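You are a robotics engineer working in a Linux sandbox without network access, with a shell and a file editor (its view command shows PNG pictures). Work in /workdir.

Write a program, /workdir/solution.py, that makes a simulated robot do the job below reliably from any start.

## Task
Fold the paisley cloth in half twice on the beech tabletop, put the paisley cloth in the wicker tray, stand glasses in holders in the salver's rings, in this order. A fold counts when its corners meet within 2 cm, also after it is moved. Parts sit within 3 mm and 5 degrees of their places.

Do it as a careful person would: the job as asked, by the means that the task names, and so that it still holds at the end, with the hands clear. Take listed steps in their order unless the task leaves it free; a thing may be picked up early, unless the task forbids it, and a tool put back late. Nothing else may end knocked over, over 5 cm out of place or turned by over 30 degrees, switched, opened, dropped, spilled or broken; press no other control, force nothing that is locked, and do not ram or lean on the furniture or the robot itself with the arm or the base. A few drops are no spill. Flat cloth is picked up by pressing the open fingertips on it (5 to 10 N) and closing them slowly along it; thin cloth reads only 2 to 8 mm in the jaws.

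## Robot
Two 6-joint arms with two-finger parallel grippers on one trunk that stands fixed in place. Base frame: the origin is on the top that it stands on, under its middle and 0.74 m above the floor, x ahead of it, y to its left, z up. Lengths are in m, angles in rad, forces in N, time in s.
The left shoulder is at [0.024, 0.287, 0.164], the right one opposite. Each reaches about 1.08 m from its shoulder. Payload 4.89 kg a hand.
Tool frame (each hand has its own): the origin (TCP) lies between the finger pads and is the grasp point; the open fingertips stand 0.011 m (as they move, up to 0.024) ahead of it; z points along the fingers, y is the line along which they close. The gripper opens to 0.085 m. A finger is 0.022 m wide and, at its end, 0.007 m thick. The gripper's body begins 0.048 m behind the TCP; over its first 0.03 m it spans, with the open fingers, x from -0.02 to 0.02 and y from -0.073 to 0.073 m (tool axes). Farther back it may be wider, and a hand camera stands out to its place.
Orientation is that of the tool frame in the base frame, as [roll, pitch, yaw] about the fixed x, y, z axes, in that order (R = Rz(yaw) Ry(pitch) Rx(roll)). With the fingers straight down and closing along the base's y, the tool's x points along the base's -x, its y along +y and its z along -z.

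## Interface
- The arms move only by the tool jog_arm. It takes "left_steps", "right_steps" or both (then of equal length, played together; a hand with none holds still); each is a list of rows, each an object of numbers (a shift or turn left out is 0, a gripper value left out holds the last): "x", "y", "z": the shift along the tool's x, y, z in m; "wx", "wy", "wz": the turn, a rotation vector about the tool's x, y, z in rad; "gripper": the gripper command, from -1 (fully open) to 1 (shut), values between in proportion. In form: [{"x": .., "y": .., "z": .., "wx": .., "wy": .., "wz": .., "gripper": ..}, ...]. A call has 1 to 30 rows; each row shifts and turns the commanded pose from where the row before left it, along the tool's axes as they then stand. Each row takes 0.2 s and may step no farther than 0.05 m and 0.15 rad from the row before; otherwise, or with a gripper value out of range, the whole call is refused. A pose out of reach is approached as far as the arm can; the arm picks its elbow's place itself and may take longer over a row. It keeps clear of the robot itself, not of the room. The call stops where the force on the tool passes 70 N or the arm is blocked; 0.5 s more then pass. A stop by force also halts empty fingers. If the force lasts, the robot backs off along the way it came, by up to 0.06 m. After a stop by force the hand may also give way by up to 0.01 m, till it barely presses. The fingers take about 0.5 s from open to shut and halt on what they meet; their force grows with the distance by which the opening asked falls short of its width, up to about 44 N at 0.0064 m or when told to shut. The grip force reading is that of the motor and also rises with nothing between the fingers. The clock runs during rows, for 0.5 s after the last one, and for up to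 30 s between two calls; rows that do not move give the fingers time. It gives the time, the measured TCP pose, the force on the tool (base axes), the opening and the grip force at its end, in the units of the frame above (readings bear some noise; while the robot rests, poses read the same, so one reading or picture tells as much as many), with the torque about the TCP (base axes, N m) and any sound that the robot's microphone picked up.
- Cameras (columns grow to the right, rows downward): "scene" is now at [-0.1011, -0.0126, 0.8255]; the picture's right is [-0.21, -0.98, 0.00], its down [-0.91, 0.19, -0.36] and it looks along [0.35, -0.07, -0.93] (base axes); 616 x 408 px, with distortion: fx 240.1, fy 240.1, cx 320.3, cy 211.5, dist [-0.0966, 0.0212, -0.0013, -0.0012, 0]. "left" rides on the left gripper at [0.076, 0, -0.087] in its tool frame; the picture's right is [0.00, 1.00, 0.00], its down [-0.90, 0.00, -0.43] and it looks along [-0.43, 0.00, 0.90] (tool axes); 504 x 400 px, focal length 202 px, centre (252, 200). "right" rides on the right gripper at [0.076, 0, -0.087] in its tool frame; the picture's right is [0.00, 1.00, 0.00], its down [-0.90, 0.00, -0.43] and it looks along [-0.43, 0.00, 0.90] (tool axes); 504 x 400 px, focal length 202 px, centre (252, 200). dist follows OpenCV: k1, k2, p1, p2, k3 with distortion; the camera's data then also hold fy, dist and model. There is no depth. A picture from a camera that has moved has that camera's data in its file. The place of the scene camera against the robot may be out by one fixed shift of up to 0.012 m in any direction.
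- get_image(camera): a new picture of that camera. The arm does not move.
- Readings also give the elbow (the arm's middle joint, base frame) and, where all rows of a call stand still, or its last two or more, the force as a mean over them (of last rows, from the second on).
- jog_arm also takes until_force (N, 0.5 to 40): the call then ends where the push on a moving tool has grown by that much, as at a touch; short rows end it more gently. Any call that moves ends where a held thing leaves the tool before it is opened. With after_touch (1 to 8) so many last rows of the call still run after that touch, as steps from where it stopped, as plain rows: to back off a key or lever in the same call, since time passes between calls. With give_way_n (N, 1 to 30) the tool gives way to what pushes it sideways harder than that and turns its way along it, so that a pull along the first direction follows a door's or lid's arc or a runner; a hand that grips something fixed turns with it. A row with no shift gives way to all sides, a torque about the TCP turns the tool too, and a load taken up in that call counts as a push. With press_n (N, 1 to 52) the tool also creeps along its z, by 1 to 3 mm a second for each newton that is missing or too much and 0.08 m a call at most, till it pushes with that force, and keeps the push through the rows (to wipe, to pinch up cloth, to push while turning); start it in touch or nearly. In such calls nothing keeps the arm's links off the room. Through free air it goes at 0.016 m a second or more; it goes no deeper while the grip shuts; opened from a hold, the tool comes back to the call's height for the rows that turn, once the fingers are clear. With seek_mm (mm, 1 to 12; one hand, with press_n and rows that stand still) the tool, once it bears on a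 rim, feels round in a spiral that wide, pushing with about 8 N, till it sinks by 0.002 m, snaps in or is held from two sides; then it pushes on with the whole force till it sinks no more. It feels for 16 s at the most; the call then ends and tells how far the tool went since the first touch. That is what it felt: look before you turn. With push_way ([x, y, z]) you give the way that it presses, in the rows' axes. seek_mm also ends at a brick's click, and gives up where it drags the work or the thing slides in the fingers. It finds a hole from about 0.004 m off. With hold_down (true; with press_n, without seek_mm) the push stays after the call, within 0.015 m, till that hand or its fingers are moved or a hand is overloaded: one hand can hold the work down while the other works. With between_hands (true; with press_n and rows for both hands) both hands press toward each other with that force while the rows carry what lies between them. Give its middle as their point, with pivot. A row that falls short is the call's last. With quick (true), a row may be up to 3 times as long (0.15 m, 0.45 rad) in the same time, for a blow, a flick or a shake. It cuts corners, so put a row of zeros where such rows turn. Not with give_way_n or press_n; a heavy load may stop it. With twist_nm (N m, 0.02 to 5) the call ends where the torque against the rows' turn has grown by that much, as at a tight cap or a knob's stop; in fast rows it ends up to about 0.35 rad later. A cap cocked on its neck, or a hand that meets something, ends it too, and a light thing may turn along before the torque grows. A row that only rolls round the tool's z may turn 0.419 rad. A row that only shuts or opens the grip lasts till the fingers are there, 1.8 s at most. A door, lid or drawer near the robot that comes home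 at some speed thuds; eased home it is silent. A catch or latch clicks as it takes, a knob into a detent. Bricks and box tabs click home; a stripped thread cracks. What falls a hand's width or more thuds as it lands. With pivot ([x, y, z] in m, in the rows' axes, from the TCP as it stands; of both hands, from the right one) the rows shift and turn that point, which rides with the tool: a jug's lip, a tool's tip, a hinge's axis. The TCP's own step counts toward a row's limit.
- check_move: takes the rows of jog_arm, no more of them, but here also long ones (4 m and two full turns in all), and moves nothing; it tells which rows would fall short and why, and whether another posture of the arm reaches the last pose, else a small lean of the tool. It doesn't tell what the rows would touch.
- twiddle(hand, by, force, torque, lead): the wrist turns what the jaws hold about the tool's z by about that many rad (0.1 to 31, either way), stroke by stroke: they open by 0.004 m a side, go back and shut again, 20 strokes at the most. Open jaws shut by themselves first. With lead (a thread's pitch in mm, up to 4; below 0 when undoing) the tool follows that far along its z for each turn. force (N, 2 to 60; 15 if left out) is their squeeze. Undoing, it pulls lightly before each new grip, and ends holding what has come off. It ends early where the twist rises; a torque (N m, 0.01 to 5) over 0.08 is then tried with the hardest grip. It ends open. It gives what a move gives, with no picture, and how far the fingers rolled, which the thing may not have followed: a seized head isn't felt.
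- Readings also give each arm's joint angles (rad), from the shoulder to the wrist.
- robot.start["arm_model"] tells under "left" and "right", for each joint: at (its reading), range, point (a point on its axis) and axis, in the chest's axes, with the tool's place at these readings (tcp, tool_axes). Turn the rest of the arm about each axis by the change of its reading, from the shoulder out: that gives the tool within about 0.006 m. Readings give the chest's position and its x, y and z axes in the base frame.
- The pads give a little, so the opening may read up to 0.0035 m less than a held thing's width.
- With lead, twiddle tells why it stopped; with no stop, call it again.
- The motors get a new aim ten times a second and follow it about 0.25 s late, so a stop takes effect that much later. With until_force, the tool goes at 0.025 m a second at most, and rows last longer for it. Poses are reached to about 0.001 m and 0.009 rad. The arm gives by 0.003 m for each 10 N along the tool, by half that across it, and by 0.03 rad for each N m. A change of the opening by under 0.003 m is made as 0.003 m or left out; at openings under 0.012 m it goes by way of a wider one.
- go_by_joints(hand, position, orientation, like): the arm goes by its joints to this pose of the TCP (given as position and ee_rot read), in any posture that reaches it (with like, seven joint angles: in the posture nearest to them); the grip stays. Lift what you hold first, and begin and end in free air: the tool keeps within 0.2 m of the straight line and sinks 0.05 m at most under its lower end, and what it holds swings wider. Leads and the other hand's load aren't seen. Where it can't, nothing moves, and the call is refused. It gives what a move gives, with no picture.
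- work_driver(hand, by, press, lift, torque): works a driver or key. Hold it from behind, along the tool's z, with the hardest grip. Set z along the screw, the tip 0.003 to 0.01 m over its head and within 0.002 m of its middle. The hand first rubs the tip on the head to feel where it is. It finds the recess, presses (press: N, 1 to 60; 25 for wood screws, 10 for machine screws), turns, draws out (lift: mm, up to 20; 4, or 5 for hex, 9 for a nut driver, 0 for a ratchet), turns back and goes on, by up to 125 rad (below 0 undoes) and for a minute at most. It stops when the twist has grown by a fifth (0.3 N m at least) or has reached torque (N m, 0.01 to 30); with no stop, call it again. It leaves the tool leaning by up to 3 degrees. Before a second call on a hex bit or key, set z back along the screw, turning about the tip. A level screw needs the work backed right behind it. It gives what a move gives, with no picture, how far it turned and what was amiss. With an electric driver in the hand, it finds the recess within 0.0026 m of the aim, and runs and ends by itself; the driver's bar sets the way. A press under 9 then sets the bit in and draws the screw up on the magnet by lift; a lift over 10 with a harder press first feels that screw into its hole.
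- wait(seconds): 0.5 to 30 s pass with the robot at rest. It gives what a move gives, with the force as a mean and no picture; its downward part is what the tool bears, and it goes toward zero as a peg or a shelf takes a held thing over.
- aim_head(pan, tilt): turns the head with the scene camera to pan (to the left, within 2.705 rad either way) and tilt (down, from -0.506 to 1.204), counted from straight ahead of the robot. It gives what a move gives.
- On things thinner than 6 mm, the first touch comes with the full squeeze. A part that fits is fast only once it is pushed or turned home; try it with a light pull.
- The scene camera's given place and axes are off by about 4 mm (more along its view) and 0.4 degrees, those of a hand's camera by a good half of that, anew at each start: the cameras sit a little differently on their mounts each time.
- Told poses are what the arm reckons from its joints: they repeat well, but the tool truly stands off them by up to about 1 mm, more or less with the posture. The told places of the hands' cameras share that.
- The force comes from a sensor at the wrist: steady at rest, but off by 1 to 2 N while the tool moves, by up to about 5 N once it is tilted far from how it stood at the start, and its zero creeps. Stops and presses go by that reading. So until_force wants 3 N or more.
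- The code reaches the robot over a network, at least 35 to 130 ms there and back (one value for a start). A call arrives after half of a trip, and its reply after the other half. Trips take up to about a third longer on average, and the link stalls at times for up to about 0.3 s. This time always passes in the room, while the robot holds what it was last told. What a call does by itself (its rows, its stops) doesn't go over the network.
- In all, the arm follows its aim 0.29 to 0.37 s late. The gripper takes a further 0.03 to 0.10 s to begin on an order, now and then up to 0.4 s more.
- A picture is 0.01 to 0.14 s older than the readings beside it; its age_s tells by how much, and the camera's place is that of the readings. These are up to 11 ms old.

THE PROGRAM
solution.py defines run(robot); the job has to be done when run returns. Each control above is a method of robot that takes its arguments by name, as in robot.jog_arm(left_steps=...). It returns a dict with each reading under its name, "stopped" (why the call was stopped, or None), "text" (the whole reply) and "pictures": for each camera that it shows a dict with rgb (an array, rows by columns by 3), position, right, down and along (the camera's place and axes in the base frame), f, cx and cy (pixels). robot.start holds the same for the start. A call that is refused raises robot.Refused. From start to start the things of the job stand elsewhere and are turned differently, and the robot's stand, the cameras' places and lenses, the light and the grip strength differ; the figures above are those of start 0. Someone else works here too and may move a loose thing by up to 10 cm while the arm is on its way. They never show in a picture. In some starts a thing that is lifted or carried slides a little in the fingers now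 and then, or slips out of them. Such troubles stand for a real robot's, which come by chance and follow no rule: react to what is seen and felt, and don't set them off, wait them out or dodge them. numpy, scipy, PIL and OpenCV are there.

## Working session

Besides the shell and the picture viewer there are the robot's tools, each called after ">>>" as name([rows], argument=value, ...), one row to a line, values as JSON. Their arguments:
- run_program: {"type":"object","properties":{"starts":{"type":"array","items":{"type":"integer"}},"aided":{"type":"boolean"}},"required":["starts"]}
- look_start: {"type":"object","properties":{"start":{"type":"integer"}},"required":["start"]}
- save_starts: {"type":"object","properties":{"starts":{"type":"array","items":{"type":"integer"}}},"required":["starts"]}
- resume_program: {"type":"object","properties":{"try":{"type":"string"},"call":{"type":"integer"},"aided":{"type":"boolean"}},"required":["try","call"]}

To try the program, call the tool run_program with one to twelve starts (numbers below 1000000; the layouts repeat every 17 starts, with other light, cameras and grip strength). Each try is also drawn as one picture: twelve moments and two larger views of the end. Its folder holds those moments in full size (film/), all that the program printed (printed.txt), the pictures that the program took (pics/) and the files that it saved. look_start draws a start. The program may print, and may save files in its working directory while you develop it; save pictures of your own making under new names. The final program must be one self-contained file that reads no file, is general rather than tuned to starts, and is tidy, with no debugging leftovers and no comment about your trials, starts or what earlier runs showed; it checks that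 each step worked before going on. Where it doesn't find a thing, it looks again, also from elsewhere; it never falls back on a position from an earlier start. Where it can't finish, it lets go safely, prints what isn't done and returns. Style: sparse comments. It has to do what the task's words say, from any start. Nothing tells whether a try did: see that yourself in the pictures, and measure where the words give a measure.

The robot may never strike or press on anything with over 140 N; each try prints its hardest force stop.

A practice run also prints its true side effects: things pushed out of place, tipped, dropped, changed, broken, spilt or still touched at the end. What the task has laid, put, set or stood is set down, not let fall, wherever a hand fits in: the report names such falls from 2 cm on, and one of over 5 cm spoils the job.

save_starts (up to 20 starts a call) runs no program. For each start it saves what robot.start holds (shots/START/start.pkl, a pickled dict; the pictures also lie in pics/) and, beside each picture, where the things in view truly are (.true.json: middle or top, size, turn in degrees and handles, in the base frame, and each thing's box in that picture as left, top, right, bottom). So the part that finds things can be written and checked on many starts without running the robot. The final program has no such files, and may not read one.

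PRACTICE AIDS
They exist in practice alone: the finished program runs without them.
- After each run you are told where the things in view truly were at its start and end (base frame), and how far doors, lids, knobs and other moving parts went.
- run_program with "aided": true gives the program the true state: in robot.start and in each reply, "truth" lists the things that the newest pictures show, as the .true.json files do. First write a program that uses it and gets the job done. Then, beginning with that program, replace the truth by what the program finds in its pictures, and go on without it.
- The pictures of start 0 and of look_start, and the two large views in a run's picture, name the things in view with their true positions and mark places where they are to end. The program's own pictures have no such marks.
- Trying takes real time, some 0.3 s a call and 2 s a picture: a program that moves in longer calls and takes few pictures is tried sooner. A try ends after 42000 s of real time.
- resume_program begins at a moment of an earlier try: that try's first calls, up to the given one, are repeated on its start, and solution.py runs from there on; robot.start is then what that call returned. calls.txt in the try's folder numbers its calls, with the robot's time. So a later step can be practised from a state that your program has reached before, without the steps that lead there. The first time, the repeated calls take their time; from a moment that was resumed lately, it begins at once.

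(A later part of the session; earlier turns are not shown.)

```bash
cd /workdir && cat dev/p1_see.py
```

```text
# ---------------------------------------------------------------- pictures

class View:
    """A picture in which points of the room can be looked up."""

    def __init__(self, picture, shift=(0, 0, 0), hand=None):
        self.picture = picture
        self.axes = np.array([picture[k] for k in ('right', 'down', 'along')], float)
        self.origin = np.array(picture['position']) + np.asarray(shift) @ self.axes
        self.rgb = np.asarray(picture['rgb'], np.float32)
        self.clear = self.past_fingers(*hand) if hand else np.ones(self.rgb.shape[:2], np.float32)

    def past_fingers(self, tcp, axes, opening):
        p = self.picture
        row, col = np.indices(self.rgb.shape[:2]) + 0.5
        rays = np.dstack([(col - p['cx']) / p['f'], (row - p['cy']) / p['f'], np.ones_like(col)]) @ self.axes @ axes
        eye = (np.array(p['position']) - tcp) @ axes
        hidden = np.zeros(col.shape, bool)
        for face in (0.013, 0.0, -0.013):
            hit = eye + rays * ((face - eye[0]) / np.minimum(rays[..., :1], -1e-6))
            off, depth = abs(hit[..., 1]) - opening / 2, hit[..., 2]
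            finger = (off > -0.003 - 0.6 * np.maximum(-0.025 - depth, 0)) & (off < 0.018 + 1.3 * np.maximum(-0.015 - depth, 0))
            hidden |= finger & (depth < fingertip(opening) + 0.004) | (depth < -0.042)
        return np.float32(~hidden)

    def pixels(self, points):
        p = self.picture
        q = (points - self.origin) @ self.axes.T
        depth = np.maximum(q[..., 2], 1e-3)
        x, y = np.clip(q[..., 0] / depth, -2, 2), np.clip(q[..., 1] / depth, -2, 2)
        if 'dist' in p:
            k1, k2, p1, p2, k3 = p['dist']
            r = x * x + y * y
            g = 1 + r * (k1 + r * (k2 + r * k3))
            x, y = x * g + 2 * p1 * x * y + p2 * (r + 2 * x * x), y * g + p1 * (r + 2 * y * y) + 2 * p2 * x * y
        return np.stack([p['cx'] + p['f'] * x, p['cy'] + p.get('fy', p['f']) * y], -1).astype(np.float32) - 0.5

    def at(self, image, points):
        return cv2.remap(image, self.pixels(points), None, cv2.INTER_LINEAR)

    @cached_property
    def edges(self):
        return np.dstack([edge_field(self.rgb) * self.clear[..., None], self.clear])

    @cached_property
    def grey(self):
        return cv2.GaussianBlur(np.log(self.rgb + 25).mean(2), None, 1.0)

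    @cached_property
    def ruby(self):
        r, g, b = cv2.split(cv2.GaussianBlur(np.log(self.rgb + 8), None, 1.0))
        return np.clip((r + b - 2 * g - 0.05) / 0.15, 0, 1) * np.clip((r - b) / 0.1, 0, 1) * self.clear

    @cached_property
    def sheen(self):
        """Channels in which silver and gold stand out."""
        r, g, b = cv2.split(cv2.GaussianBlur(np.log(self.rgb + 20), None, 0.6))
        return {'holder': b, 'glass': 1.5 * (g - b)}

    @cached_property
    def dyed(self):
        """The blue and the red of the cloth's border."""
        r, g, b = cv2.split(cv2.GaussianBlur(np.log(self.rgb + 8), None, 0.5))
        return np.clip(np.maximum((b - g - 0.1) / 0.25, (r - g - 0.45) / 0.4), 0, 1) * self.clear

    def across(self, image, strokes):
        """An image's values on each stroke and just to either side of it."""
        ends = self.pixels(strokes)
        middle, run = ends.mean(-2), unit(ends[..., 1, :] - ends[..., 0, :])
        reach = np.maximum(1.8, 0.0025 * self.picture['f'] / np.linalg.norm(strokes[:, :1, 0] - self.origin, axis=-1))
        side = np.float32(run[..., ::-1] * [1, -1] * reach[..., None])
        return [cv2.remap(image, middle + k * side, None, cv2.INTER_LINEAR) for k in (0, 1, -1)]

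    def agreement(self, strokes):
        """How well an edge runs along each stroke, and whether that stroke is in sight."""
        ends = self.pixels(strokes)
        dx, dy = np.moveaxis(ends[..., 1, :] - ends[..., 0, :], -1, 0)
        cos, sin, seen = np.moveaxis(cv2.remap(self.edges, ends.mean(-2), None, cv2.INTER_LINEAR), -1, 0)
        return (cos * (dx * dx - dy * dy) + 2 * sin * dx * dy) / (dx * dx + dy * dy + 1e-9), seen


def edge_field(rgb):
    """Edge direction as a doubled angle, fading out with contrast."""
    smooth = cv2.GaussianBlur(np.log(rgb + 25), None, 0.7)
    gx, gy = (cv2.Sobel(smooth, -1, *order, scale=1 / 8) for order in ((1, 0), (0, 1)))
    tensor = np.dstack([(gy * gy - gx * gx).mean(2), -2 * (gx * gy).mean(2), (gx * gx + gy * gy).mean(2)])
    tensor = cv2.GaussianBlur(tensor, None, 0.8)
    strength = tensor[..., 2:] + 1e-9
    return tensor[..., :2] / (strength + 0.04 * np.sqrt(strength))


def fingertip(opening):
    return np.interp(opening, [0, 0.02, 0.04, 0.06, 0.085], [0.0245, 0.0242, 0.0228, 0.019, 0.011])


def in_parts(score, poses):
    return np.concatenate([score(part) for part in np.array_split(poses, len(poses) // 4000 + 1)])


def match(views, model, poses):
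    """How far the views confirm a model's outline, for each pose: 0 is chance, 1 a perfect drawing."""
    total = sight = 0
    for view in views:
        agree, shown = view.agreement(model(poses, view.origin))
        total, sight = total + (agree - 0.15 * shown).mean(1), sight + shown.mean(1)
    return total / np.maximum(sight, 0.75)


def refine(score, pose, spread, rounds=14):
    """Cross-entropy search for the best pose near a guess."""
    noise = np.random.default_rng(0).normal(size=(rounds, 240, len(pose)))
    pose, spread = np.array(pose, float), np.array(spread, float)
    shape = np.eye(len(pose))
    for step in noise:
        offsets = step @ np.linalg.cholesky(shape).T
        best = offsets[np.argsort(-score(pose + offsets * spread))[:24]]
        pose = pose + best.mean(0) * spread
        shape = 0.3 * shape + 0.7 * best.T @ best / len(best)
    return pose, float(score(pose[None])[0])


def peaks(poses, scores, count, spacing):
    found = []
    for _ in range(count):
        k = np.argmax(scores)
        found.append(poses[k])
        scores = np.where(apart(poses[:, :3], poses[k, :3]) < spacing, -9, scores)
    return found


def rigid(strokes):
    """Model of a thing that stands level; its pose is x, y, z, yaw."""
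    def model(poses, eye):
        x = toward(poses[:, 3])
        axes = np.stack([x, np.cross(Z, x), np.broadcast_to(Z, x.shape)], 1)
        placed = strokes.reshape(-1, 3) @ axes + poses[:, None, :3]
        return placed.reshape(len(poses), -1, 2, 3)
    return model


def search(views, outline, middle, reach, count=5):
    """Likely poses of a level thing with this outline, from plans of the table."""
    step = 0.004
    half = int(np.linalg.norm(outline, axis=-1).max() / step) + 1
    plan = ground(middle, reach + half * step, step, outline[..., 2].mean())
    shown = [cv2.erode(view.at(view.clear, plan), np.ones((5, 5))) for view in views]
    field = sum(edge_field(view.at(view.rgb, plan)) * seen[..., None] for view, seen in zip(views, shown))
    field = field / np.maximum(sum(shown), 1)[..., None]
    yaws, scores = np.radians(np.arange(0, 180, 2)), []
    for yaw in yaws:
        strokes = outline @ turn(Z, yaw).T
        angle = 2 * heading((strokes[:, 1] - strokes[:, 0]).T)
        col, row = np.round(strokes.mean(1)[:, :2] / step).astype(int).T + half
        kernel = np.zeros((2 * half + 1, 2 * half + 1, 2), np.float32)
        np.add.at(kernel, (row, col), toward(angle)[:, :2])
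        scores.append(sum(cv2.filter2D(field[..., k], -1, kernel[..., k]) for k in (0, 1))[half:-half, half:-half])
    poses = np.c_[flat(plan[half:-half, half:-half]).reshape(-1, 3), yaws[np.argmax(scores, 0).ravel()]]
    return peaks(poses, np.max(scores, 0).ravel(), count, 0.05)


def oval(a, b, power, count):
    ray = toward(np.linspace(0, 2 * np.pi, count + 1))
    return ray * [a, b, 0] / (abs(ray) ** power).sum(1, keepdims=True) ** (1 / power)


def frame(length, width, z, gap=0.01):
    """Strokes along the sides of a rectangle, short of its corners."""
    sides = []
    for along, across, half, offset in ((X, Y, length / 2, width / 2), (Y, X, width / 2, length / 2)):
        run = np.linspace(gap - half, half - gap, int(half / 0.005))[:, None] * along + z * Z
        sides += [chain(run + offset * across), chain(run - offset * across)]
    return np.concatenate(sides)


def ring_row(radius, z, count):
    return np.concatenate([chain(circle(radius, count) + [k * RING_PITCH, 0, z]) for k in (-1, 0, 1)])


CLOTH_OUTLINE = np.concatenate([frame(*CLOTH, 0), frame(CLOTH[0] - 2 * BORDER, CLOTH[1] - 2 * BORDER, 0)])
TRAY_OUTLINE = frame(*TRAY, 0.018)
TRAY_RIM = frame(TRAY[0] + 0.004, TRAY[1] + 0.004, TRAY[2], 0.02)
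SALVER_EDGE = chain(oval(0.119, 0.0524, 3.0, 36) + 0.008 * Z)
SALVER_OUTLINE = np.concatenate([ring_row(0.027, 0.008, 16), SALVER_EDGE])
RING_MIDDLES, RING_SPOKES, SALVER_RIM = rigid(ring_row(0, 0, 24)), rigid(ring_row(1, 0, 24)), rigid(SALVER_EDGE)


def salver_model(poses, eye):
    """A ring shows the foot of its wall on one side and the top on the other."""
    middle = RING_MIDDLES(poses, eye)
    spoke = RING_SPOKES(poses, eye) - middle
    near = ((eye - middle) * spoke).sum(-1, keepdims=True).mean(-2, keepdims=True) > 0.026
    outer = middle + 0.0286 * spoke + np.where(near, RING_FLOOR, 0.0113) * Z
    inner = middle + 0.0242 * spoke + np.where(near, 0.008, RING_FLOOR) * Z
    return np.concatenate([outer, inner, SALVER_RIM(poses, eye)], 1)


def cloth_score(views, poses):
    return match(views, rigid(CLOTH_OUTLINE), poses)


def salver_score(views, poses):
    return match(views, salver_model, poses)


def tray_score(views, poses):
    """Both edges of the rim, and a rim that is lighter than the wall inside it."""
    rim, wall = (rigid(TRAY_RIM * scale)(poses, None).mean(2) for scale in (1, [0.947, 0.957, 1]))
    lighter = sight = 0
    for view in views:
        shown = view.at(view.clear, rim) * view.at(view.clear, wall)
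        lighter = lighter + (shown * np.tanh((view.at(view.grey, rim) - view.at(view.grey, wall)) / 0.12)).mean(1)
        sight = sight + shown.mean(1)
    edges = np.r_[TRAY_OUTLINE, frame(TRAY[0] + 0.009, TRAY[1] + 0.009, TRAY[2] - 0.002, 0.022)]
    return (match(views, rigid(edges), poses) + lighter / np.maximum(sight, 0.75)) / 2


@dataclass
class Level:
    """A thing that lies level: how it is searched for and scored, and from what height it is best seen."""
    name: str
    outline: np.ndarray
    score: callable
    least: float
    height: float

    def fit(self, views, pose, spread=0.004):
        return refine(lambda poses: self.score(views, poses), pose, [spread, spread, 0, 8 * spread], 10)

    def near(self, views, rough):
        """Its pose within a hand's breadth of a rough one, or None."""
        fits = [self.fit(views, pose) for pose in [rough, *search(views, self.outline, rough, 0.12, 2)]]
        pose, score = max(fits, key=lambda fit: fit[1])
        return pose if score > self.least else None


THE_CLOTH = Level('cloth', CLOTH_OUTLINE, cloth_score, 0.3, 0.34)
THE_TRAY = Level('tray', TRAY_OUTLINE, tray_score, 0.39, 0.36)
THE_SALVER = Level('salver', SALVER_OUTLINE, salver_score, 0.23, 0.28)


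def cup_outline(kind, poses, eye, share):
    """Rim and silhouette of a cup's upper share, posed by the middle of its rim and its axis, and how much wall shows."""
    top, axis = poses[:, None, :3], unit(poses[:, None, 3:6])
    sight = eye - top
    sight = sight - axis * (sight * axis).sum(-1, keepdims=True)
    distance = np.linalg.norm(sight, axis=-1, keepdims=True) + 1e-9
    x = sight / distance
    y = np.cross(axis, x)
    graze = np.arccos(np.minimum(RIM / distance, 1))

    def around(depth, radius, angle):
        return chain(top - depth * axis + radius * (np.cos(angle) * x + np.sin(angle) * y))
    depth = np.linspace(0.004, share * HEIGHT[kind], 6)[:, None]
    radius = np.interp(depth, np.linspace(0.004, HEIGHT[kind], 6), PROFILE[kind])
    wall = [around(depth, radius, graze), around(depth[-1], radius[-1], graze * np.linspace(1, -1, 7)[:, None]),
            around(depth[::-1], radius[::-1], -graze)]
    rim = around(0, radius[0], np.linspace(0, 2 * np.pi, 25)[:, None])
    return rim, np.concatenate(wall, 1), np.clip(distance[:, 0, 0] / RIM - 1.2, 0, 1)


@dataclass
class Cup:
    kind: str
    top: np.ndarray
    axis: np.ndarray
    score: float
    views: list
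    handle: np.ndarray = None

    @property
    def foot(self):
        return self.top - HEIGHT[self.kind] * self.axis

    @property
    def middle(self):
        return (self.top + self.foot) / 2

    @property
    def tilt(self):
        return np.degrees(np.arccos(np.clip(self.axis[2], -1, 1)))


def cup_score(views, kind, poses, share=1.0):
    """Evidence for a cup: a thin shining rim, the edges of its wall, and ruby inside only if it is a glass."""
    total = sight = 0
    body = poses[:, None, :3] - unit(poses[:, None, 3:6]) * np.linspace(0.1, 0.5, 4)[:, None] * share * HEIGHT[kind]
    for view in views:
        rim, wall, sideways = cup_outline(kind, poses, view.origin, share)
        agree, shown = view.agreement(rim)
        here, one, other = view.across(view.sheen[kind], rim)
        rise = np.stack([here - one, here - other])
        score = (0.2 * agree + shown * (rise / (abs(rise) + 0.12)).mean(0)).mean(1)
        score += 0.25 * sideways * (view.agreement(wall)[0].mean(1) - 0.15)
        ruby = view.at(view.ruby, body).mean(1)
        if kind == 'glass':
            _, one, other = view.across(view.ruby, wall)
            score += 0.4 * sideways * (abs((one - other).mean(1)) - 0.2)
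            ruby = view.at(view.clear, body).mean(1) - ruby
        total, sight = total + score - 0.4 * ruby, sight + shown.mean(1)
    return total / np.maximum(sight, 0.75)


def resting_score(views, kind, poses):
    """A cup that is not held has its lowest point near the table."""
    rise = poses[:, 5]
    slant = np.sqrt(np.maximum(1 - rise ** 2, 0))
    lowest = poses[:, 2] - np.maximum(HEIGHT[kind] * rise + PROFILE[kind][-1] * slant, RIM * slant)
    highest = np.select([rise > 0.99, rise > 0.5], [RING_FLOOR + HOLDER_FLOOR, RING_FLOOR], 0.008)
    return cup_score(views, kind, poses) - 30 * np.maximum(np.maximum(-lowest, lowest - highest) - 0.001, 0)


def fit_cup(views, kind, top, axis, rock=0.0):
    sides = np.linalg.svd(axis[None])[2][1:]

    def poses(x):
        return np.c_[x[:, :3], unit(axis + x[:, 3:] @ sides)]
    best, score = refine(lambda x: resting_score(views, kind, poses(x)), np.r_[top, 0, 0], [0.003] * 3 + [rock] * 2)
    return Cup(kind, best[:3], poses(best[None])[0, 3:], score, views)


def fit_any_way(views, kind, top, axis):
    """A cup counts as leaning only where that explains the pictures much better."""
    straight = fit_cup(views, kind, top, axis)
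    rocked = fit_cup(views, kind, straight.top, axis, 0.18)
    return rocked if axis[2] < 0.99 or rocked.score > straight.score * LEAN_GAIN[kind] else straight


def find_cups(views, kind, middle, reach, lying=False, count=7):
    """Candidates for cups of one kind that stand, or lie, within reach of a point."""
    places = ground(middle, reach, 0.004, RIM) if lying else ground(middle, reach, 0.003, HEIGHT[kind] + 0.006)
    if lying and kind == 'glass':
        places = places[np.max([view.at(view.ruby, places) for view in views], 0) > 0.7]
    axes = toward(np.radians(np.arange(0, 360, 12))) if lying else Z[None]
    places, axes = np.broadcast_arrays(places.reshape(-1, 1, 3), axes)
    poses = np.dstack([places + lying * axes * HEIGHT[kind] / 2, axes]).reshape(-1, 6)
    if not len(poses):
        return []
    scores = in_parts(lambda part: cup_score(views, kind, part), poses)
    return [fit_any_way(views, kind, pose[:3], pose[3:]) for pose in peaks(poses, scores, count, 0.02)]


def ring_cups(views, ring):
    """Candidates for what stands in a ring: a holder, or a glass of which the holder hides the lower half."""
    def upper_half(tops):
        return 1.4 * cup_score(views, 'glass', np.c_[tops, np.tile(Z, (len(tops), 1))], 0.52) - 30 * abs(tops[:, 2] - height)
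    height = RING_FLOOR + HOLDER_FLOOR + HEIGHT['glass']
    top, score = refine(upper_half, ring + height * Z, [0.004, 0.004, 0.001])
    return [fit_any_way(views, 'holder', ring + (RING_FLOOR + HEIGHT['holder']) * Z, Z), Cup('glass', top, Z, score, views)]


def distinct(cups):
    kept = []
    for cup in sorted(cups, key=lambda c: -c.score):
        alike = sum(other.kind == cup.kind for other in kept)
        if cup.score > CUP_SEEN and alike < RINGS and all(apart(cup.middle, other.middle) > 0.035 for other in kept):
            kept.append(cup)
    return kept


def handle_line(cup, sides):
    return cup.top + HANDLE[:, :1] * sides[..., None, :] + HANDLE[:, 1:] * cup.axis


def find_handle(cup):
    sides = toward(np.radians(np.arange(0, 360, 3))) @ swing(Z, cup.axis).T
    strokes, score = chain(handle_line(cup, sides)), 0
    for view in cup.views:
        agree, shown = view.agreement(strokes)
        here, one, other = view.across(view.grey, strokes)
        ridge = abs(2 * here - one - other) - abs(one - other)
        score = score + (agree + shown * np.tanh(ridge / 0.2)).mean(1)
    return sides[np.argmax(score)]


def fit_held(view, cup, hand):
    """Where a cup sits between the jaws, in which it may have slid down or rocked."""
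    pads = hand.axes[:, 1]
    fall = unit(pads[2] * pads - Z)

    def poses(x):
        spin = Rotation.from_rotvec(x[:, 3:] * pads)
        return np.c_[hand.tcp + spin.apply(cup.top - hand.tcp) + x[:, :3] @ [fall, np.cross(pads, fall), pads], spin.apply(cup.axis)]

    def score(x):
        return cup_score([view], cup.kind, poses(x)) - abs(x) @ [2, 0, 0, 0.3] - x ** 2 @ [0, 6000, 10000, 0]
    trials = grid(span(0.006, 0.012, 0.0015), span(0, 0.004, 0.002), [0], span(0, 0.6, 0.05))
    best, found = refine(score, trials[np.argmax(score(trials))], [0.001, 0.001, 0.001, 0.04])
    top, axis = np.split(poses(best[None])[0], 2)
    return replace(cup, top=top, axis=axis, score=found)


def gold_shown(view, ring):
    """The share of a ring's gold wall that a view shows."""
    plate, *wall = (view.at(view.sheen['glass'], ring + circle(radius, 24)[None] + 0.009 * Z) for radius in (0.016, 0.024, 0.026, 0.028))
    return (np.max(wall, 0) > np.median(plate) + 0.4).mean()


def camera_shift(views, middle):
    """The camera's offset on its mount that makes several views of a flat pattern agree."""
    plan = ground(middle, 0.1, 0.004, 0.001)
    plan = plan[cv2.erode(np.min([view.at(view.clear, plan) for view in views], 0), np.ones((7, 7))) > 0.99]

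    def score(shifts):
        seen = np.array([view.at(view.grey, plan - (shifts @ view.axes)[:, None]) for view in views])
        return (unit(seen - seen.mean(-1, keepdims=True)).mean(0) ** 2).sum(-1)
    return refine(score, np.zeros(3), [0.003] * 3)


def table_edge(views, start, outward):
    """A point of the strongest straight edge beyond start, its outward normal and its contrast."""
    def score(lines):
        normal = toward(heading(outward) + lines[:, 1:])
        points = start + lines[:, :1, None] * normal + span(0, 0.17, 0.01)[:, None] * np.cross(Z, normal)
        contrast = 0
        for gap in (0.001, 0.003):
            sides, steps = [points + k * normal for k in (-gap, gap)], []
            for view in views:
                inside, outside = (np.log(view.at(view.rgb, side) + 25) for side in sides)
                bare = np.min([view.at(view.clear, side) - view.at(view.dyed, side) for side in sides], 0)
                steps.append((bare * np.tanh(np.linalg.norm(inside - outside, axis=-1))).mean(1))
            contrast = contrast + np.min(steps, 0) / 2
        return contrast
    lines = grid(span(0.1, 0.12, 0.002), span(0, 0.35, 0.0125))
    (offset, angle), contrast = refine(score, lines[np.argmax(score(lines))], [0.001, 0.01], 6)
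    normal = toward(heading(outward) + angle)
    return start + offset * normal, normal, contrast


def dyed_plan(view, middle, reach):
    plan = ground(middle, reach, 0.001, 0.003)
    dyed = cv2.morphologyEx(np.uint8(view.at(view.dyed, plan) > 0.5), cv2.MORPH_CLOSE, np.ones((3, 3)))
    return plan, cv2.morphologyEx(dyed, cv2.MORPH_OPEN, np.ones((3, 3)))


def border_corner(view, guess, direction):
    """Follows a corner of the cloth's border that the fingers may partly hide."""
    plan, dyed = dyed_plan(view, guess, 0.04)
    if not dyed.any():
        return guess
    labels = cv2.connectedComponents(dyed)[1]
    nearest = np.argmin(apart(plan, guess - 0.008 * unit(direction)) + (dyed == 0))
    return flat(extreme(plan[labels == labels.flat[nearest]], direction))


def cloth_print(view, middle, reach):
    """Points of the cloth's starred border, and of the cream field of its top layer."""
    plan, dyed = dyed_plan(view, middle, reach)
    contours, tree = cv2.findContours(dyed, cv2.RETR_CCOMP, cv2.CHAIN_APPROX_NONE)
    stars = [parent for contour, (*_, parent) in zip(contours, tree[0] if contours else [])
             if parent >= 0 and 60 < cv2.contourArea(contour) < 350]
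    bands = [contours[k] for k in set(stars) if stars.count(k) > 1]
    if not bands:
        raise Trouble('the cloth is not where it was')
    border = np.concatenate(bands)
    inside = cv2.fillConvexPoly(np.zeros_like(dyed), cv2.convexHull(border), 1) & (1 - dyed)
    inside = cv2.morphologyEx(inside & (view.at(view.clear, plan) > 0.99), cv2.MORPH_OPEN, np.ones((3, 3)))
    _, labels, stats, _ = cv2.connectedComponentsWithStats(inside, connectivity=4)
    field = plan[labels == 1 + np.argmax(stats[1:, cv2.CC_STAT_AREA])]
    return flat(plan[border[:, 0, 1], border[:, 0, 0]]), flat(field)
```

>>> run_program(starts=[102,103,104,105,106,107,108,109,110,112,115,116], aided=true)

```text
start 102: the program ran to its end; ended at 1062 s after 691 calls; force stops 0; side effects: none; picture: runs/021_start102/film.png
truly, at the start (base frame, m): paisley cloth middle [0.388, 0.091, 0.001], its own corners [[0.428, -0.165, 0.001], [0.637, 0.052, 0.001], [0.351, 0.336, 0.001], [0.142, 0.119, 0.001]], 100% lying open; beech tabletop top [0.177, 0.106, 0.0], turned -45.0 degrees; bread tray top [0.656, 0.267, 0.005], turned 47.0 degrees; tea salver middle [0.263, -0.265, 0.006], turned 44.0 degrees; silver glass holder middle [0.097, -0.203, 0.029], turned 45.0 degrees; ruby glass middle [0.032, -0.138, 0.047], turned 45.0 degrees; silver glass holder middle [0.15, -0.15, 0.029], turned 45.0 degrees; ruby glass middle [0.085, -0.085, 0.047], turned 45.0 degrees; silver glass holder middle [0.246, -0.069, 0.027], turned -135.0 degrees; ruby glass middle [0.138, -0.032, 0.047], turned 45.0 degrees; wicker tray middle [0.656, 0.267, 0.018], turned 47.0 degrees
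truly, at the end (base frame, m): beech tabletop top [0.177, 0.106, 0.0], turned -45.0 degrees; tea salver middle [0.263, -0.264, 0.006], turned 44.0 degrees; silver glass holder middle [0.326, -0.22, 0.025], turned 45.0 degrees; ruby glass middle [0.262, -0.263, 0.051], turned 45.0 degrees; silver glass holder middle [0.272, -0.272, 0.025], turned 45.0 degrees; ruby glass middle [0.316, -0.211, 0.051], turned -125.0 degrees; silver glass holder middle [0.201, -0.306, 0.025], turned -138.0 degrees; ruby glass middle [0.209, -0.315, 0.051], turned 45.0 degrees; tea glass board middle [0.12, -0.12, 0.004], turned 45.0 degrees
Trying again: DROPPED ON PURPOSE.
Stopped: the salver was not found. Not done: standing the glasses in the rings.
calls 691 checks 276 t 1062.3

start 103: the program ran to its end; ended at 683 s after 384 calls; force stops 0; side effects: none; picture: runs/021_start103/film.png
truly, at the start (base frame, m): paisley cloth middle [0.345, 0.059, 0.001], its own corners [[0.366, -0.199, 0.001], [0.59, 0.003, 0.001], [0.324, 0.305, 0.001], [0.1, 0.103, 0.001]], 100% lying open; beech tabletop top [0.141, 0.071, 0.0], turned -45.0 degrees; bread tray top [0.581, 0.25, 0.005], turned 45.0 degrees; tea salver middle [0.235, -0.285, 0.006], turned 44.0 degrees; silver glass holder middle [0.061, -0.232, 0.029], turned 42.0 degrees; ruby glass middle [-0.001, -0.164, 0.047], turned 42.0 degrees; silver glass holder middle [0.117, -0.181, 0.029], turned 42.0 degrees; ruby glass middle [0.054, -0.113, 0.047], turned 42.0 degrees; silver glass holder middle [0.172, -0.131, 0.029], turned 42.0 degrees; ruby glass middle [0.136, -0.037, 0.047], turned 133.0 degrees; wicker tray middle [0.581, 0.25, 0.018], turned 45.0 degrees
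truly, at the end (base frame, m): paisley cloth middle [0.564, 0.24, 0.012], its own corners [[0.589, 0.12, 0.008], [0.578, 0.128, 0.013], [0.597, 0.122, 0.006], [0.583, 0.128, 0.007]], 26% lying open; beech tabletop top [0.141, 0.071, 0.0], turned -45.0 degrees; bread tray top [0.581, 0.25, 0.005], turned 45.0 degrees; tea salver middle [0.235, -0.284, 0.006], turned 44.0 degrees; silver glass holder middle [0.297, -0.241, 0.025], turned 44.0 degrees; ruby glass middle [0.288, -0.233, 0.051], turned 35.0 degrees; silver glass holder middle [0.244, -0.292, 0.025], turned 49.0 degrees; ruby glass middle [0.234, -0.283, 0.051], turned 43.0 degrees; silver glass holder middle [0.192, -0.339, 0.025], turned 70.0 degrees; ruby glass middle [0.181, -0.334, 0.051], turned 136.0 degrees
Trying again: DROPPED ON PURPOSE.
calls 384 checks 103 t 682.6

start 104: the program ran to its end; ended at 742 s after 571 calls; force stops 0; side effects: none; picture: runs/021_start104/film.png
truly, at the start (base frame, m): paisley cloth middle [0.317, 0.037, 0.001], its own corners [[0.354, -0.219, 0.001], [0.565, -0.005, 0.001], [0.282, 0.282, 0.001], [0.07, 0.067, 0.001]], 100% lying open; beech tabletop top [0.141, 0.071, 0.0], turned -45.0 degrees; bread tray top [0.607, 0.226, 0.005], turned 53.0 degrees; tea salver middle [0.211, -0.3, 0.006], turned 44.0 degrees; silver glass holder middle [0.062, -0.239, 0.029], turned 45.0 degrees; ruby glass middle [-0.003, -0.173, 0.047], turned 45.0 degrees; silver glass holder middle [0.115, -0.186, 0.029], turned 45.0 degrees; ruby glass middle [0.05, -0.12, 0.047], turned 45.0 degrees; silver glass holder middle [0.168, -0.133, 0.029], turned 45.0 degrees; ruby glass middle [0.103, -0.067, 0.047], turned 45.0 degrees; wicker tray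 middle [0.607, 0.226, 0.018], turned 53.0 degrees
truly, at the end (base frame, m): paisley cloth middle [0.6, 0.219, 0.012], its own corners [[0.644, 0.105, 0.007], [0.633, 0.109, 0.01], [0.653, 0.109, 0.006], [0.645, 0.116, 0.008]], 27% lying open; beech tabletop top [0.141, 0.071, 0.0], turned -45.0 degrees; bread tray top [0.607, 0.226, 0.005], turned 53.0 degrees; tea salver middle [0.211, -0.3, 0.006], turned 44.0 degrees; silver glass holder middle [0.274, -0.256, 0.025], turned 45.0 degrees; ruby glass middle [0.265, -0.247, 0.051], turned 45.0 degrees; silver glass holder middle [0.22, -0.308, 0.025], turned 45.0 degrees; ruby glass middle [0.212, -0.299, 0.051], turned 45.0 degrees; silver glass holder middle [0.17, -0.357, 0.025], turned 70.0 degrees; ruby glass middle [0.159, -0.352, 0.051], turned 45.0 degrees; tea glass board middle [0.085, -0.156, 0.004], turned 45.0 degrees
Stopped: the salver was not found. Not done: standing the glasses in the rings.
calls 571 checks 268 t 742.2

start 105: the program ran to its end; ended at 602 s after 320 calls; force stops 0; side effects: none; picture: runs/021_start105/film.png
truly, at the start (base frame, m): paisley cloth middle [0.398, 0.133, 0.001], its own corners [[0.413, -0.125, 0.001], [0.642, 0.071, 0.001], [0.383, 0.38, 0.001], [0.154, 0.183, 0.001]], 100% lying open; beech tabletop top [0.212, 0.141, 0.0], turned -45.0 degrees; bread tray top [0.66, 0.312, 0.005], turned 33.0 degrees; tea salver middle [0.282, -0.232, 0.006], turned 46.0 degrees; silver glass holder middle [0.138, -0.156, 0.029], turned 42.0 degrees; ruby glass middle [0.076, -0.087, 0.047], turned 42.0 degrees; silver glass holder middle [0.194, -0.106, 0.029], turned 42.0 degrees; ruby glass middle [0.132, -0.037, 0.047], turned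 42.0 degrees; silver glass holder middle [0.25, -0.056, 0.029], turned 42.0 degrees; ruby glass middle [0.188, 0.013, 0.047], turned 42.0 degrees; wicker tray middle [0.66, 0.312, 0.018], turned 33.0 degrees
truly, at the end (base frame, m): paisley cloth middle [0.656, 0.306, 0.012], its own corners [[0.656, 0.182, 0.009], [0.646, 0.193, 0.011], [0.663, 0.185, 0.006], [0.651, 0.193, 0.008]], 27% lying open; beech tabletop top [0.212, 0.141, 0.0], turned -45.0 degrees; bread tray top [0.66, 0.312, 0.005], turned 33.0 degrees; tea salver middle [0.281, -0.231, 0.006], turned 46.0 degrees; silver glass holder middle [0.341, -0.186, 0.025], turned 43.0 degrees; ruby glass middle [0.333, -0.176, 0.051], turned 42.0 degrees; silver glass holder middle [0.29, -0.239, 0.025], turned 48.0 degrees; ruby glass middle [0.28, -0.23, 0.051], turned 41.0 degrees; silver glass holder middle [0.238, -0.292, 0.025], turned 50.0 degrees; ruby glass middle [0.228, -0.284, 0.051], turned 41.0 degrees
calls 320 checks 80 t 602.2

start 106: the program ran to its end; ended at 634 s after 394 calls; force stops 0; side effects: none; picture: runs/021_start106/film.png
truly, at the start (base frame, m): paisley cloth middle [0.328, 0.078, 0.001], its own corners [[0.35, -0.18, 0.001], [0.574, 0.022, 0.001], [0.308, 0.324, 0.001], [0.084, 0.122, 0.001]], 100% lying open; beech tabletop top [0.141, 0.071, 0.0], turned -45.0 degrees; bread tray top [0.594, 0.212, 0.005], turned 43.0 degrees; tea salver middle [0.217, -0.307, 0.006], turned 43.0 degrees; silver glass holder middle [0.062, -0.239, 0.029], turned 45.0 degrees; ruby glass middle [-0.004, -0.173, 0.047], turned 45.0 degrees; silver glass holder middle [0.115, -0.186, 0.029], turned 45.0 degrees; ruby glass middle [0.049, -0.12,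 0.047], turned 45.0 degrees; silver glass holder middle [0.168, -0.133, 0.029], turned 45.0 degrees; ruby glass middle [0.103, -0.067, 0.047], turned 45.0 degrees; wicker tray middle [0.594, 0.212, 0.018], turned 43.0 degrees
truly, at the end (base frame, m): paisley cloth middle [0.594, 0.208, 0.012], its own corners [[0.609, 0.086, 0.006], [0.6, 0.091, 0.015], [0.614, 0.092, 0.006], [0.602, 0.1, 0.008]], 26% lying open; beech tabletop top [0.141, 0.071, 0.0], turned -45.0 degrees; bread tray top [0.594, 0.212, 0.005], turned 43.0 degrees; tea salver middle [0.217, -0.307, 0.006], turned 43.0 degrees; silver glass holder middle [0.28, -0.265, 0.025], turned 45.0 degrees; ruby glass middle [0.27, -0.257, 0.051], turned 45.0 degrees; silver glass holder middle [0.226, -0.317, 0.025], turned 47.0 degrees; ruby glass middle [0.217, -0.309, 0.051], turned 45.0 degrees; silver glass holder middle [0.173, -0.363, 0.025], turned 69.0 degrees; ruby glass middle [0.161, -0.359, 0.051], turned 45.0 degrees
calls 394 checks 149 t 634.1

start 107: the program ran to its end; ended at 779 s after 439 calls; force stops 0; side effects: none; picture: runs/021_start107/film.png
truly, at the start (base frame, m): paisley cloth middle [0.353, 0.098, 0.001], its own corners [[0.414, -0.153, 0.001], [0.604, 0.081, 0.001], [0.295, 0.339, 0.001], [0.105, 0.105, 0.001]], 100% lying open; beech tabletop top [0.177, 0.106, 0.0], turned -45.0 degrees; bread tray top [0.633, 0.243, 0.005], turned 44.0 degrees; tea salver middle [0.255, -0.26, 0.006], turned 42.0 degrees; silver glass holder middle [0.097, -0.203, 0.029], turned 45.0 degrees; ruby glass middle [0.032, -0.138, 0.047], turned 45.0 degrees; silver glass holder middle [0.15, -0.15, 0.029], turned 45.0 degrees; ruby glass middle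 [0.085, -0.085, 0.047], turned 45.0 degrees; silver glass holder middle [0.203, -0.097, 0.029], turned 45.0 degrees; ruby glass middle [0.138, -0.032, 0.047], turned 45.0 degrees; wicker tray middle [0.633, 0.243, 0.018], turned 44.0 degrees
truly, at the end (base frame, m): paisley cloth middle [0.614, 0.291, 0.012], its own corners [[0.633, 0.166, 0.006], [0.62, 0.175, 0.011], [0.629, 0.177, 0.006], [0.622, 0.18, 0.008]], 25% lying open; beech tabletop top [0.177, 0.106, 0.0], turned -45.0 degrees; bread tray top [0.633, 0.243, 0.005], turned 44.0 degrees; tea salver middle [0.255, -0.26, 0.006], turned 42.0 degrees; silver glass holder middle [0.319, -0.22, 0.025], turned 40.0 degrees; ruby glass middle [0.311, -0.211, 0.051], turned 45.0 degrees; silver glass holder middle [0.263, -0.271, 0.025], turned 40.0 degrees; ruby glass middle [0.255, -0.262, 0.051], turned 45.0 degrees; silver glass holder middle [0.208, -0.32, 0.025], turned 45.0 degrees; ruby glass middle [0.2, -0.311, 0.051], turned 45.0 degrees
CLOTH the cloth is not where it was
calls 439 checks 137 t 778.9

start 108: the program ran to its end; ended at 602 s after 333 calls; force stops 0; side effects: none; picture: runs/021_start108/film.png
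truly, at the start (base frame, m): paisley cloth middle [0.325, 0.076, 0.001], its own corners [[0.377, -0.178, 0.001], [0.575, 0.05, 0.001], [0.274, 0.318, 0.001], [0.077, 0.09, 0.001]], 100% lying open; beech tabletop top [0.141, 0.071, 0.0], turned -45.0 degrees; bread tray top [0.599, 0.249, 0.005], turned 44.0 degrees; tea salver middle [0.243, -0.269, 0.006], turned 49.0 degrees; silver glass holder middle [0.062, -0.239, 0.029], turned 45.0 degrees; ruby glass middle [-0.003, -0.173, 0.047], turned 45.0 degrees; silver glass holder middle [0.115, -0.186, 0.029], turned 45.0 degrees; ruby glass middle [0.05, -0.12, 0.047], turned 45.0 degrees; silver glass holder middle [0.168, -0.133, 0.029], turned 45.0 degrees; ruby glass middle [0.103, -0.067, 0.047], turned 45.0 degrees; wicker tray middle [0.599, 0.249, 0.018], turned 44.0 degrees
truly, at the end (base frame, m): paisley cloth middle [0.594, 0.254, 0.013], its own corners [[0.621, 0.133, 0.008], [0.607, 0.143, 0.011], [0.624, 0.138, 0.006], [0.605, 0.142, 0.008]], 26% lying open; beech tabletop top [0.141, 0.071, 0.0], turned -45.0 degrees; bread tray top [0.599, 0.249, 0.005], turned 44.0 degrees; tea salver middle [0.243, -0.268, 0.006], turned 49.0 degrees; silver glass holder middle [0.302, -0.219, 0.025], turned 51.0 degrees; ruby glass middle [0.292, -0.211, 0.051], turned 44.0 degrees; silver glass holder middle [0.253, -0.276, 0.025], turned 50.0 degrees; ruby glass middle [0.243, -0.267, 0.051], turned 48.0 degrees; silver glass holder middle [0.205, -0.331, 0.025], turned 56.0 degrees; ruby glass middle [0.195, -0.323, 0.051], turned 45.0 degrees
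Trying again: DROPPED ON PURPOSE.
calls 333 checks 90 t 601.6

start 109: the program ran to its end; ended at 810 s after 491 calls; force stops 0; side effects: none; picture: runs/021_start109/film.png
truly, at the start (base frame, m): paisley cloth middle [0.331, 0.088, 0.001], its own corners [[0.379, -0.167, 0.001], [0.581, 0.058, 0.001], [0.285, 0.331, 0.001], [0.083, 0.107, 0.001]], 100% lying open; beech tabletop top [0.141, 0.071, 0.0], turned -45.0 degrees; bread tray top [0.584, 0.254, 0.005], turned 35.0 degrees; tea salver middle [0.205, -0.276, 0.006], turned 45.0 degrees; silver glass holder middle [0.062, -0.239, 0.029], turned 45.0 degrees; ruby glass middle [-0.003, -0.173, 0.047], turned 45.0 degrees; silver glass holder middle [0.115, -0.186, 0.029], turned 45.0 degrees; ruby glass middle [0.05, -0.12, 0.047], turned 45.0 degrees; silver glass holder middle [0.168, -0.133, 0.029], turned 45.0 degrees; ruby glass middle [0.103, -0.067, 0.047], turned 45.0 degrees; wicker tray middle [0.584, 0.254, 0.018], turned 35.0 degrees
truly, at the end (base frame, m): paisley cloth middle [0.574, 0.26, 0.012], its own corners [[0.581, 0.137, 0.007], [0.569, 0.147, 0.013], [0.582, 0.144, 0.006], [0.567, 0.148, 0.009]], 26% lying open; beech tabletop top [0.141, 0.071, 0.0], turned -45.0 degrees; bread tray top [0.584, 0.254, 0.005], turned 35.0 degrees; tea salver middle [0.205, -0.275, 0.006], turned 45.0 degrees; silver glass holder middle [0.268, -0.229, 0.025], turned 50.0 degrees; ruby glass middle [0.259, -0.22, 0.051], turned 44.0 degrees; silver glass holder middle [0.153, -0.314, 0.025], turned 175.0 degrees; ruby glass middle [0.204, -0.275, 0.051], turned 43.0 degrees; silver glass holder middle [0.214, -0.284, 0.025], turned 44.0 degrees; ruby glass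 middle [0.151, -0.326, 0.051], turned 37.0 degrees
Trying again: the holder is no longer where it was.
Trying again: the fingers met something on their way down.
Trying again: DROPPED ON PURPOSE.
Trying again: an arm fell short of its goal.
calls 491 checks 174 t 809.8

start 110: the program ran to its end; ended at 715 s after 455 calls; force stops 0; side effects: none; picture: runs/021_start110/film.png
truly, at the start (base frame, m): paisley cloth middle [0.347, 0.067, 0.001], its own corners [[0.368, -0.191, 0.001], [0.593, 0.01, 0.001], [0.328, 0.314, 0.001], [0.103, 0.113, 0.001]], 100% lying open; beech tabletop top [0.141, 0.071, 0.0], turned -45.0 degrees; bread tray top [0.58, 0.274, 0.005], turned 48.0 degrees; tea salver middle [0.236, -0.276, 0.006], turned 44.0 degrees; silver glass holder middle [0.062, -0.239, 0.029], turned 45.0 degrees; ruby glass middle [-0.003, -0.173, 0.047], turned 45.0 degrees; silver glass holder middle [0.115, -0.186, 0.029], turned 45.0 degrees; ruby glass middle [0.05, -0.12, 0.047], turned 45.0 degrees; silver glass holder middle [0.2, -0.086, 0.025], turned -161.0 degrees; ruby glass middle [0.16, 0.025, 0.021], turned -45.0 degrees; wicker tray middle [0.58, 0.274, 0.018], turned 48.0 degrees
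truly, at the end (base frame, m): paisley cloth middle [0.569, 0.269, 0.013], its own corners [[0.602, 0.151, 0.008], [0.588, 0.158, 0.01], [0.606, 0.156, 0.006], [0.601, 0.16, 0.008]], 25% lying open; beech tabletop top [0.141, 0.071, 0.0], turned -45.0 degrees; bread tray top [0.58, 0.274, 0.005], turned 48.0 degrees; tea salver middle [0.237, -0.306, 0.006], turned 52.0 degrees; silver glass holder middle [0.245, -0.315, 0.025], turned 45.0 degrees; ruby glass middle [0.283, -0.246, 0.051], turned 45.0 degrees; silver glass holder middle [0.194, -0.377, 0.025], turned 20.0 degrees; ruby glass middle [0.236, -0.306, 0.051], turned 41.0 degrees; silver glass holder middle [0.273, -0.238, 0.025], turned -129.0 degrees; ruby glass middle [0.19, -0.365, 0.051], turned 50.0 degrees
calls 455 checks 161 t 714.6

start 112: the program ran to its end; ended at 358 s after 240 calls; force stops 0; side effects: none; picture: runs/021_start112/film.png
truly, at the start (base frame, m): paisley cloth middle [0.374, 0.078, 0.001], its own corners [[0.407, -0.178, 0.001], [0.622, 0.033, 0.001], [0.343, 0.324, 0.001], [0.128, 0.113, 0.001]], 100% lying open; beech tabletop top [0.177, 0.106, 0.0], turned -45.0 degrees; bread tray top [0.627, 0.27, 0.005], turned 59.0 degrees; tea salver middle [0.253, -0.272, 0.006], turned 47.0 degrees; silver glass holder middle [0.079, -0.212, 0.029], turned 39.0 degrees; ruby glass middle [0.021, -0.139, 0.047], turned 39.0 degrees; silver glass holder middle [0.137, -0.165, 0.029], turned 39.0 degrees; ruby glass middle [0.08, -0.093, 0.047], turned 39.0 degrees; silver glass holder middle [0.241, -0.096, 0.027], turned -125.0 degrees; ruby glass middle [0.233, 0.009, 0.021], turned 138.0 degrees; wicker tray middle [0.627, 0.27, 0.018],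 turned 59.0 degrees
truly, at the end (base frame, m): paisley cloth middle [0.609, 0.263, 0.013], its own corners [[0.656, 0.15, 0.006], [0.642, 0.157, 0.009], [0.664, 0.158, 0.006], [0.639, 0.161, 0.006]], 26% lying open; beech tabletop top [0.177, 0.106, 0.0], turned -45.0 degrees; bread tray top [0.627, 0.27, 0.005], turned 59.0 degrees; tea salver middle [0.253, -0.272, 0.006], turned 47.0 degrees; silver glass holder middle [0.079, -0.212, 0.029], turned 39.0 degrees; ruby glass middle [0.021, -0.139, 0.047], turned 39.0 degrees; silver glass holder middle [0.137, -0.165, 0.029], turned 39.0 degrees; ruby glass middle [0.08, -0.093, 0.047], turned 39.0 degrees; silver glass holder middle [0.241, -0.096, 0.027], turned -125.0 degrees; ruby glass middle [0.164, -0.071, 0.047], turned -100.0 degrees; wicker tray middle [0.627, 0.27, 0.018], turned 59.0 degrees
CLOTH an arm fell short of its goal
Stopped: an arm fell short of its goal. Not done: standing the glasses in the rings.
calls 240 checks 96 t 358.4

start 115: the program ran to its end; ended at 313 s after 162 calls; force stops 0; side effects: none; picture: runs/021_start115/film.png
truly, at the start (base frame, m): paisley cloth middle [0.398, 0.139, 0.001], its own corners [[0.461, -0.112, 0.001], [0.65, 0.123, 0.001], [0.338, 0.379, 0.001], [0.15, 0.144, 0.001]], 100% lying open; beech tabletop top [0.212, 0.141, 0.0], turned -45.0 degrees; bread tray top [0.668, 0.293, 0.005], turned 46.0 degrees; tea salver middle [0.28, -0.238, 0.006], turned 46.0 degrees; silver glass holder middle [0.144, -0.15, 0.029], turned 44.0 degrees; ruby glass middle [0.08, -0.083, 0.047], turned 44.0 degrees; silver glass holder middle [0.198, -0.097, 0.029], turned 44.0 degrees; ruby glass middle [0.134, -0.031, 0.047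], turned 44.0 degrees; silver glass holder middle [0.252, -0.045, 0.029], turned 44.0 degrees; ruby glass middle [0.188, 0.021, 0.047], turned 44.0 degrees; wicker tray middle [0.668, 0.293, 0.018], turned 46.0 degrees
truly, at the end (base frame, m): paisley cloth middle [0.661, 0.294, 0.013], its own corners [[0.683, 0.171, 0.008], [0.669, 0.179, 0.011], [0.689, 0.18, 0.006], [0.676, 0.181, 0.007]], 26% lying open; beech tabletop top [0.212, 0.141, 0.0], turned -45.0 degrees; bread tray top [0.668, 0.293, 0.005], turned 46.0 degrees; tea salver middle [0.28, -0.238, 0.006], turned 46.0 degrees; silver glass holder middle [0.144, -0.15, 0.029], turned 44.0 degrees; ruby glass middle [0.08, -0.083, 0.047], turned 44.0 degrees; silver glass holder middle [0.198, -0.097, 0.029], turned 44.0 degrees; ruby glass middle [0.134, -0.031, 0.047], turned 44.0 degrees; silver glass holder middle [0.252, -0.045, 0.029], turned 44.0 degrees; ruby glass middle [0.188, 0.021, 0.047], turned 44.0 degrees; wicker tray middle [0.668, 0.293, 0.018], turned 46.0 degrees
CLOTH an arm fell short of its goal
Stopped: an arm fell short of its goal. Not done: standing the glasses in the rings.
calls 162 checks 41 t 313.2

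start 116: the program ran to its end; ended at 410 s after 226 calls; force stops 0; side effects: none; picture: runs/021_start116/film.png
truly, at the start (base frame, m): paisley cloth middle [0.411, 0.138, 0.001], its own corners [[0.419, -0.121, 0.001], [0.653, 0.069, 0.001], [0.403, 0.385, 0.001], [0.169, 0.195, 0.001]], 100% lying open; beech tabletop top [0.212, 0.141, 0.0], turned -45.0 degrees; bread tray top [0.696, 0.291, 0.005], turned 44.0 degrees; tea salver middle [0.291, -0.205, 0.006], turned 42.0 degrees; silver glass holder middle [0.133, -0.168, 0.029], turned 45.0 degrees; ruby glass middle [0.067, -0.103, 0.047], turned 45.0 degrees; silver glass holder middle [0.186, -0.115, 0.029], turned 45.0 degrees; ruby glass middle [0.12, -0.049, 0.047], turned 45.0 degrees; silver glass holder middle [0.239, -0.062, 0.029], turned 45.0 degrees; ruby glass middle [0.173, 0.004, 0.047], turned 45.0 degrees; wicker tray middle [0.696, 0.291, 0.018], turned 44.0 degrees
truly, at the end (base frame, m): paisley cloth middle [0.411, 0.138, 0.001], its own corners [[0.419, -0.121, 0.001], [0.653, 0.069, 0.001], [0.403, 0.385, 0.001], [0.169, 0.195, 0.001]], 100% lying open; beech tabletop top [0.212, 0.141, 0.0], turned -45.0 degrees; bread tray top [0.696, 0.291, 0.005], turned 44.0 degrees; tea salver middle [0.291, -0.205, 0.006], turned 42.0 degrees; silver glass holder middle [0.356, -0.164, 0.025], turned 39.0 degrees; ruby glass middle [0.348, -0.154, 0.051], turned 45.0 degrees; silver glass holder middle [0.299, -0.214, 0.025], turned 40.0 degrees; ruby glass middle [0.29, -0.204, 0.051], turned 44.0 degrees; silver glass holder middle [0.243, -0.266, 0.025], turned 39.0 degrees; ruby glass middle [0.235, -0.256, 0.051], turned 45.0 degrees
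CLOTH the cloth is not where it was
calls 226 checks 58 t 410.3
```

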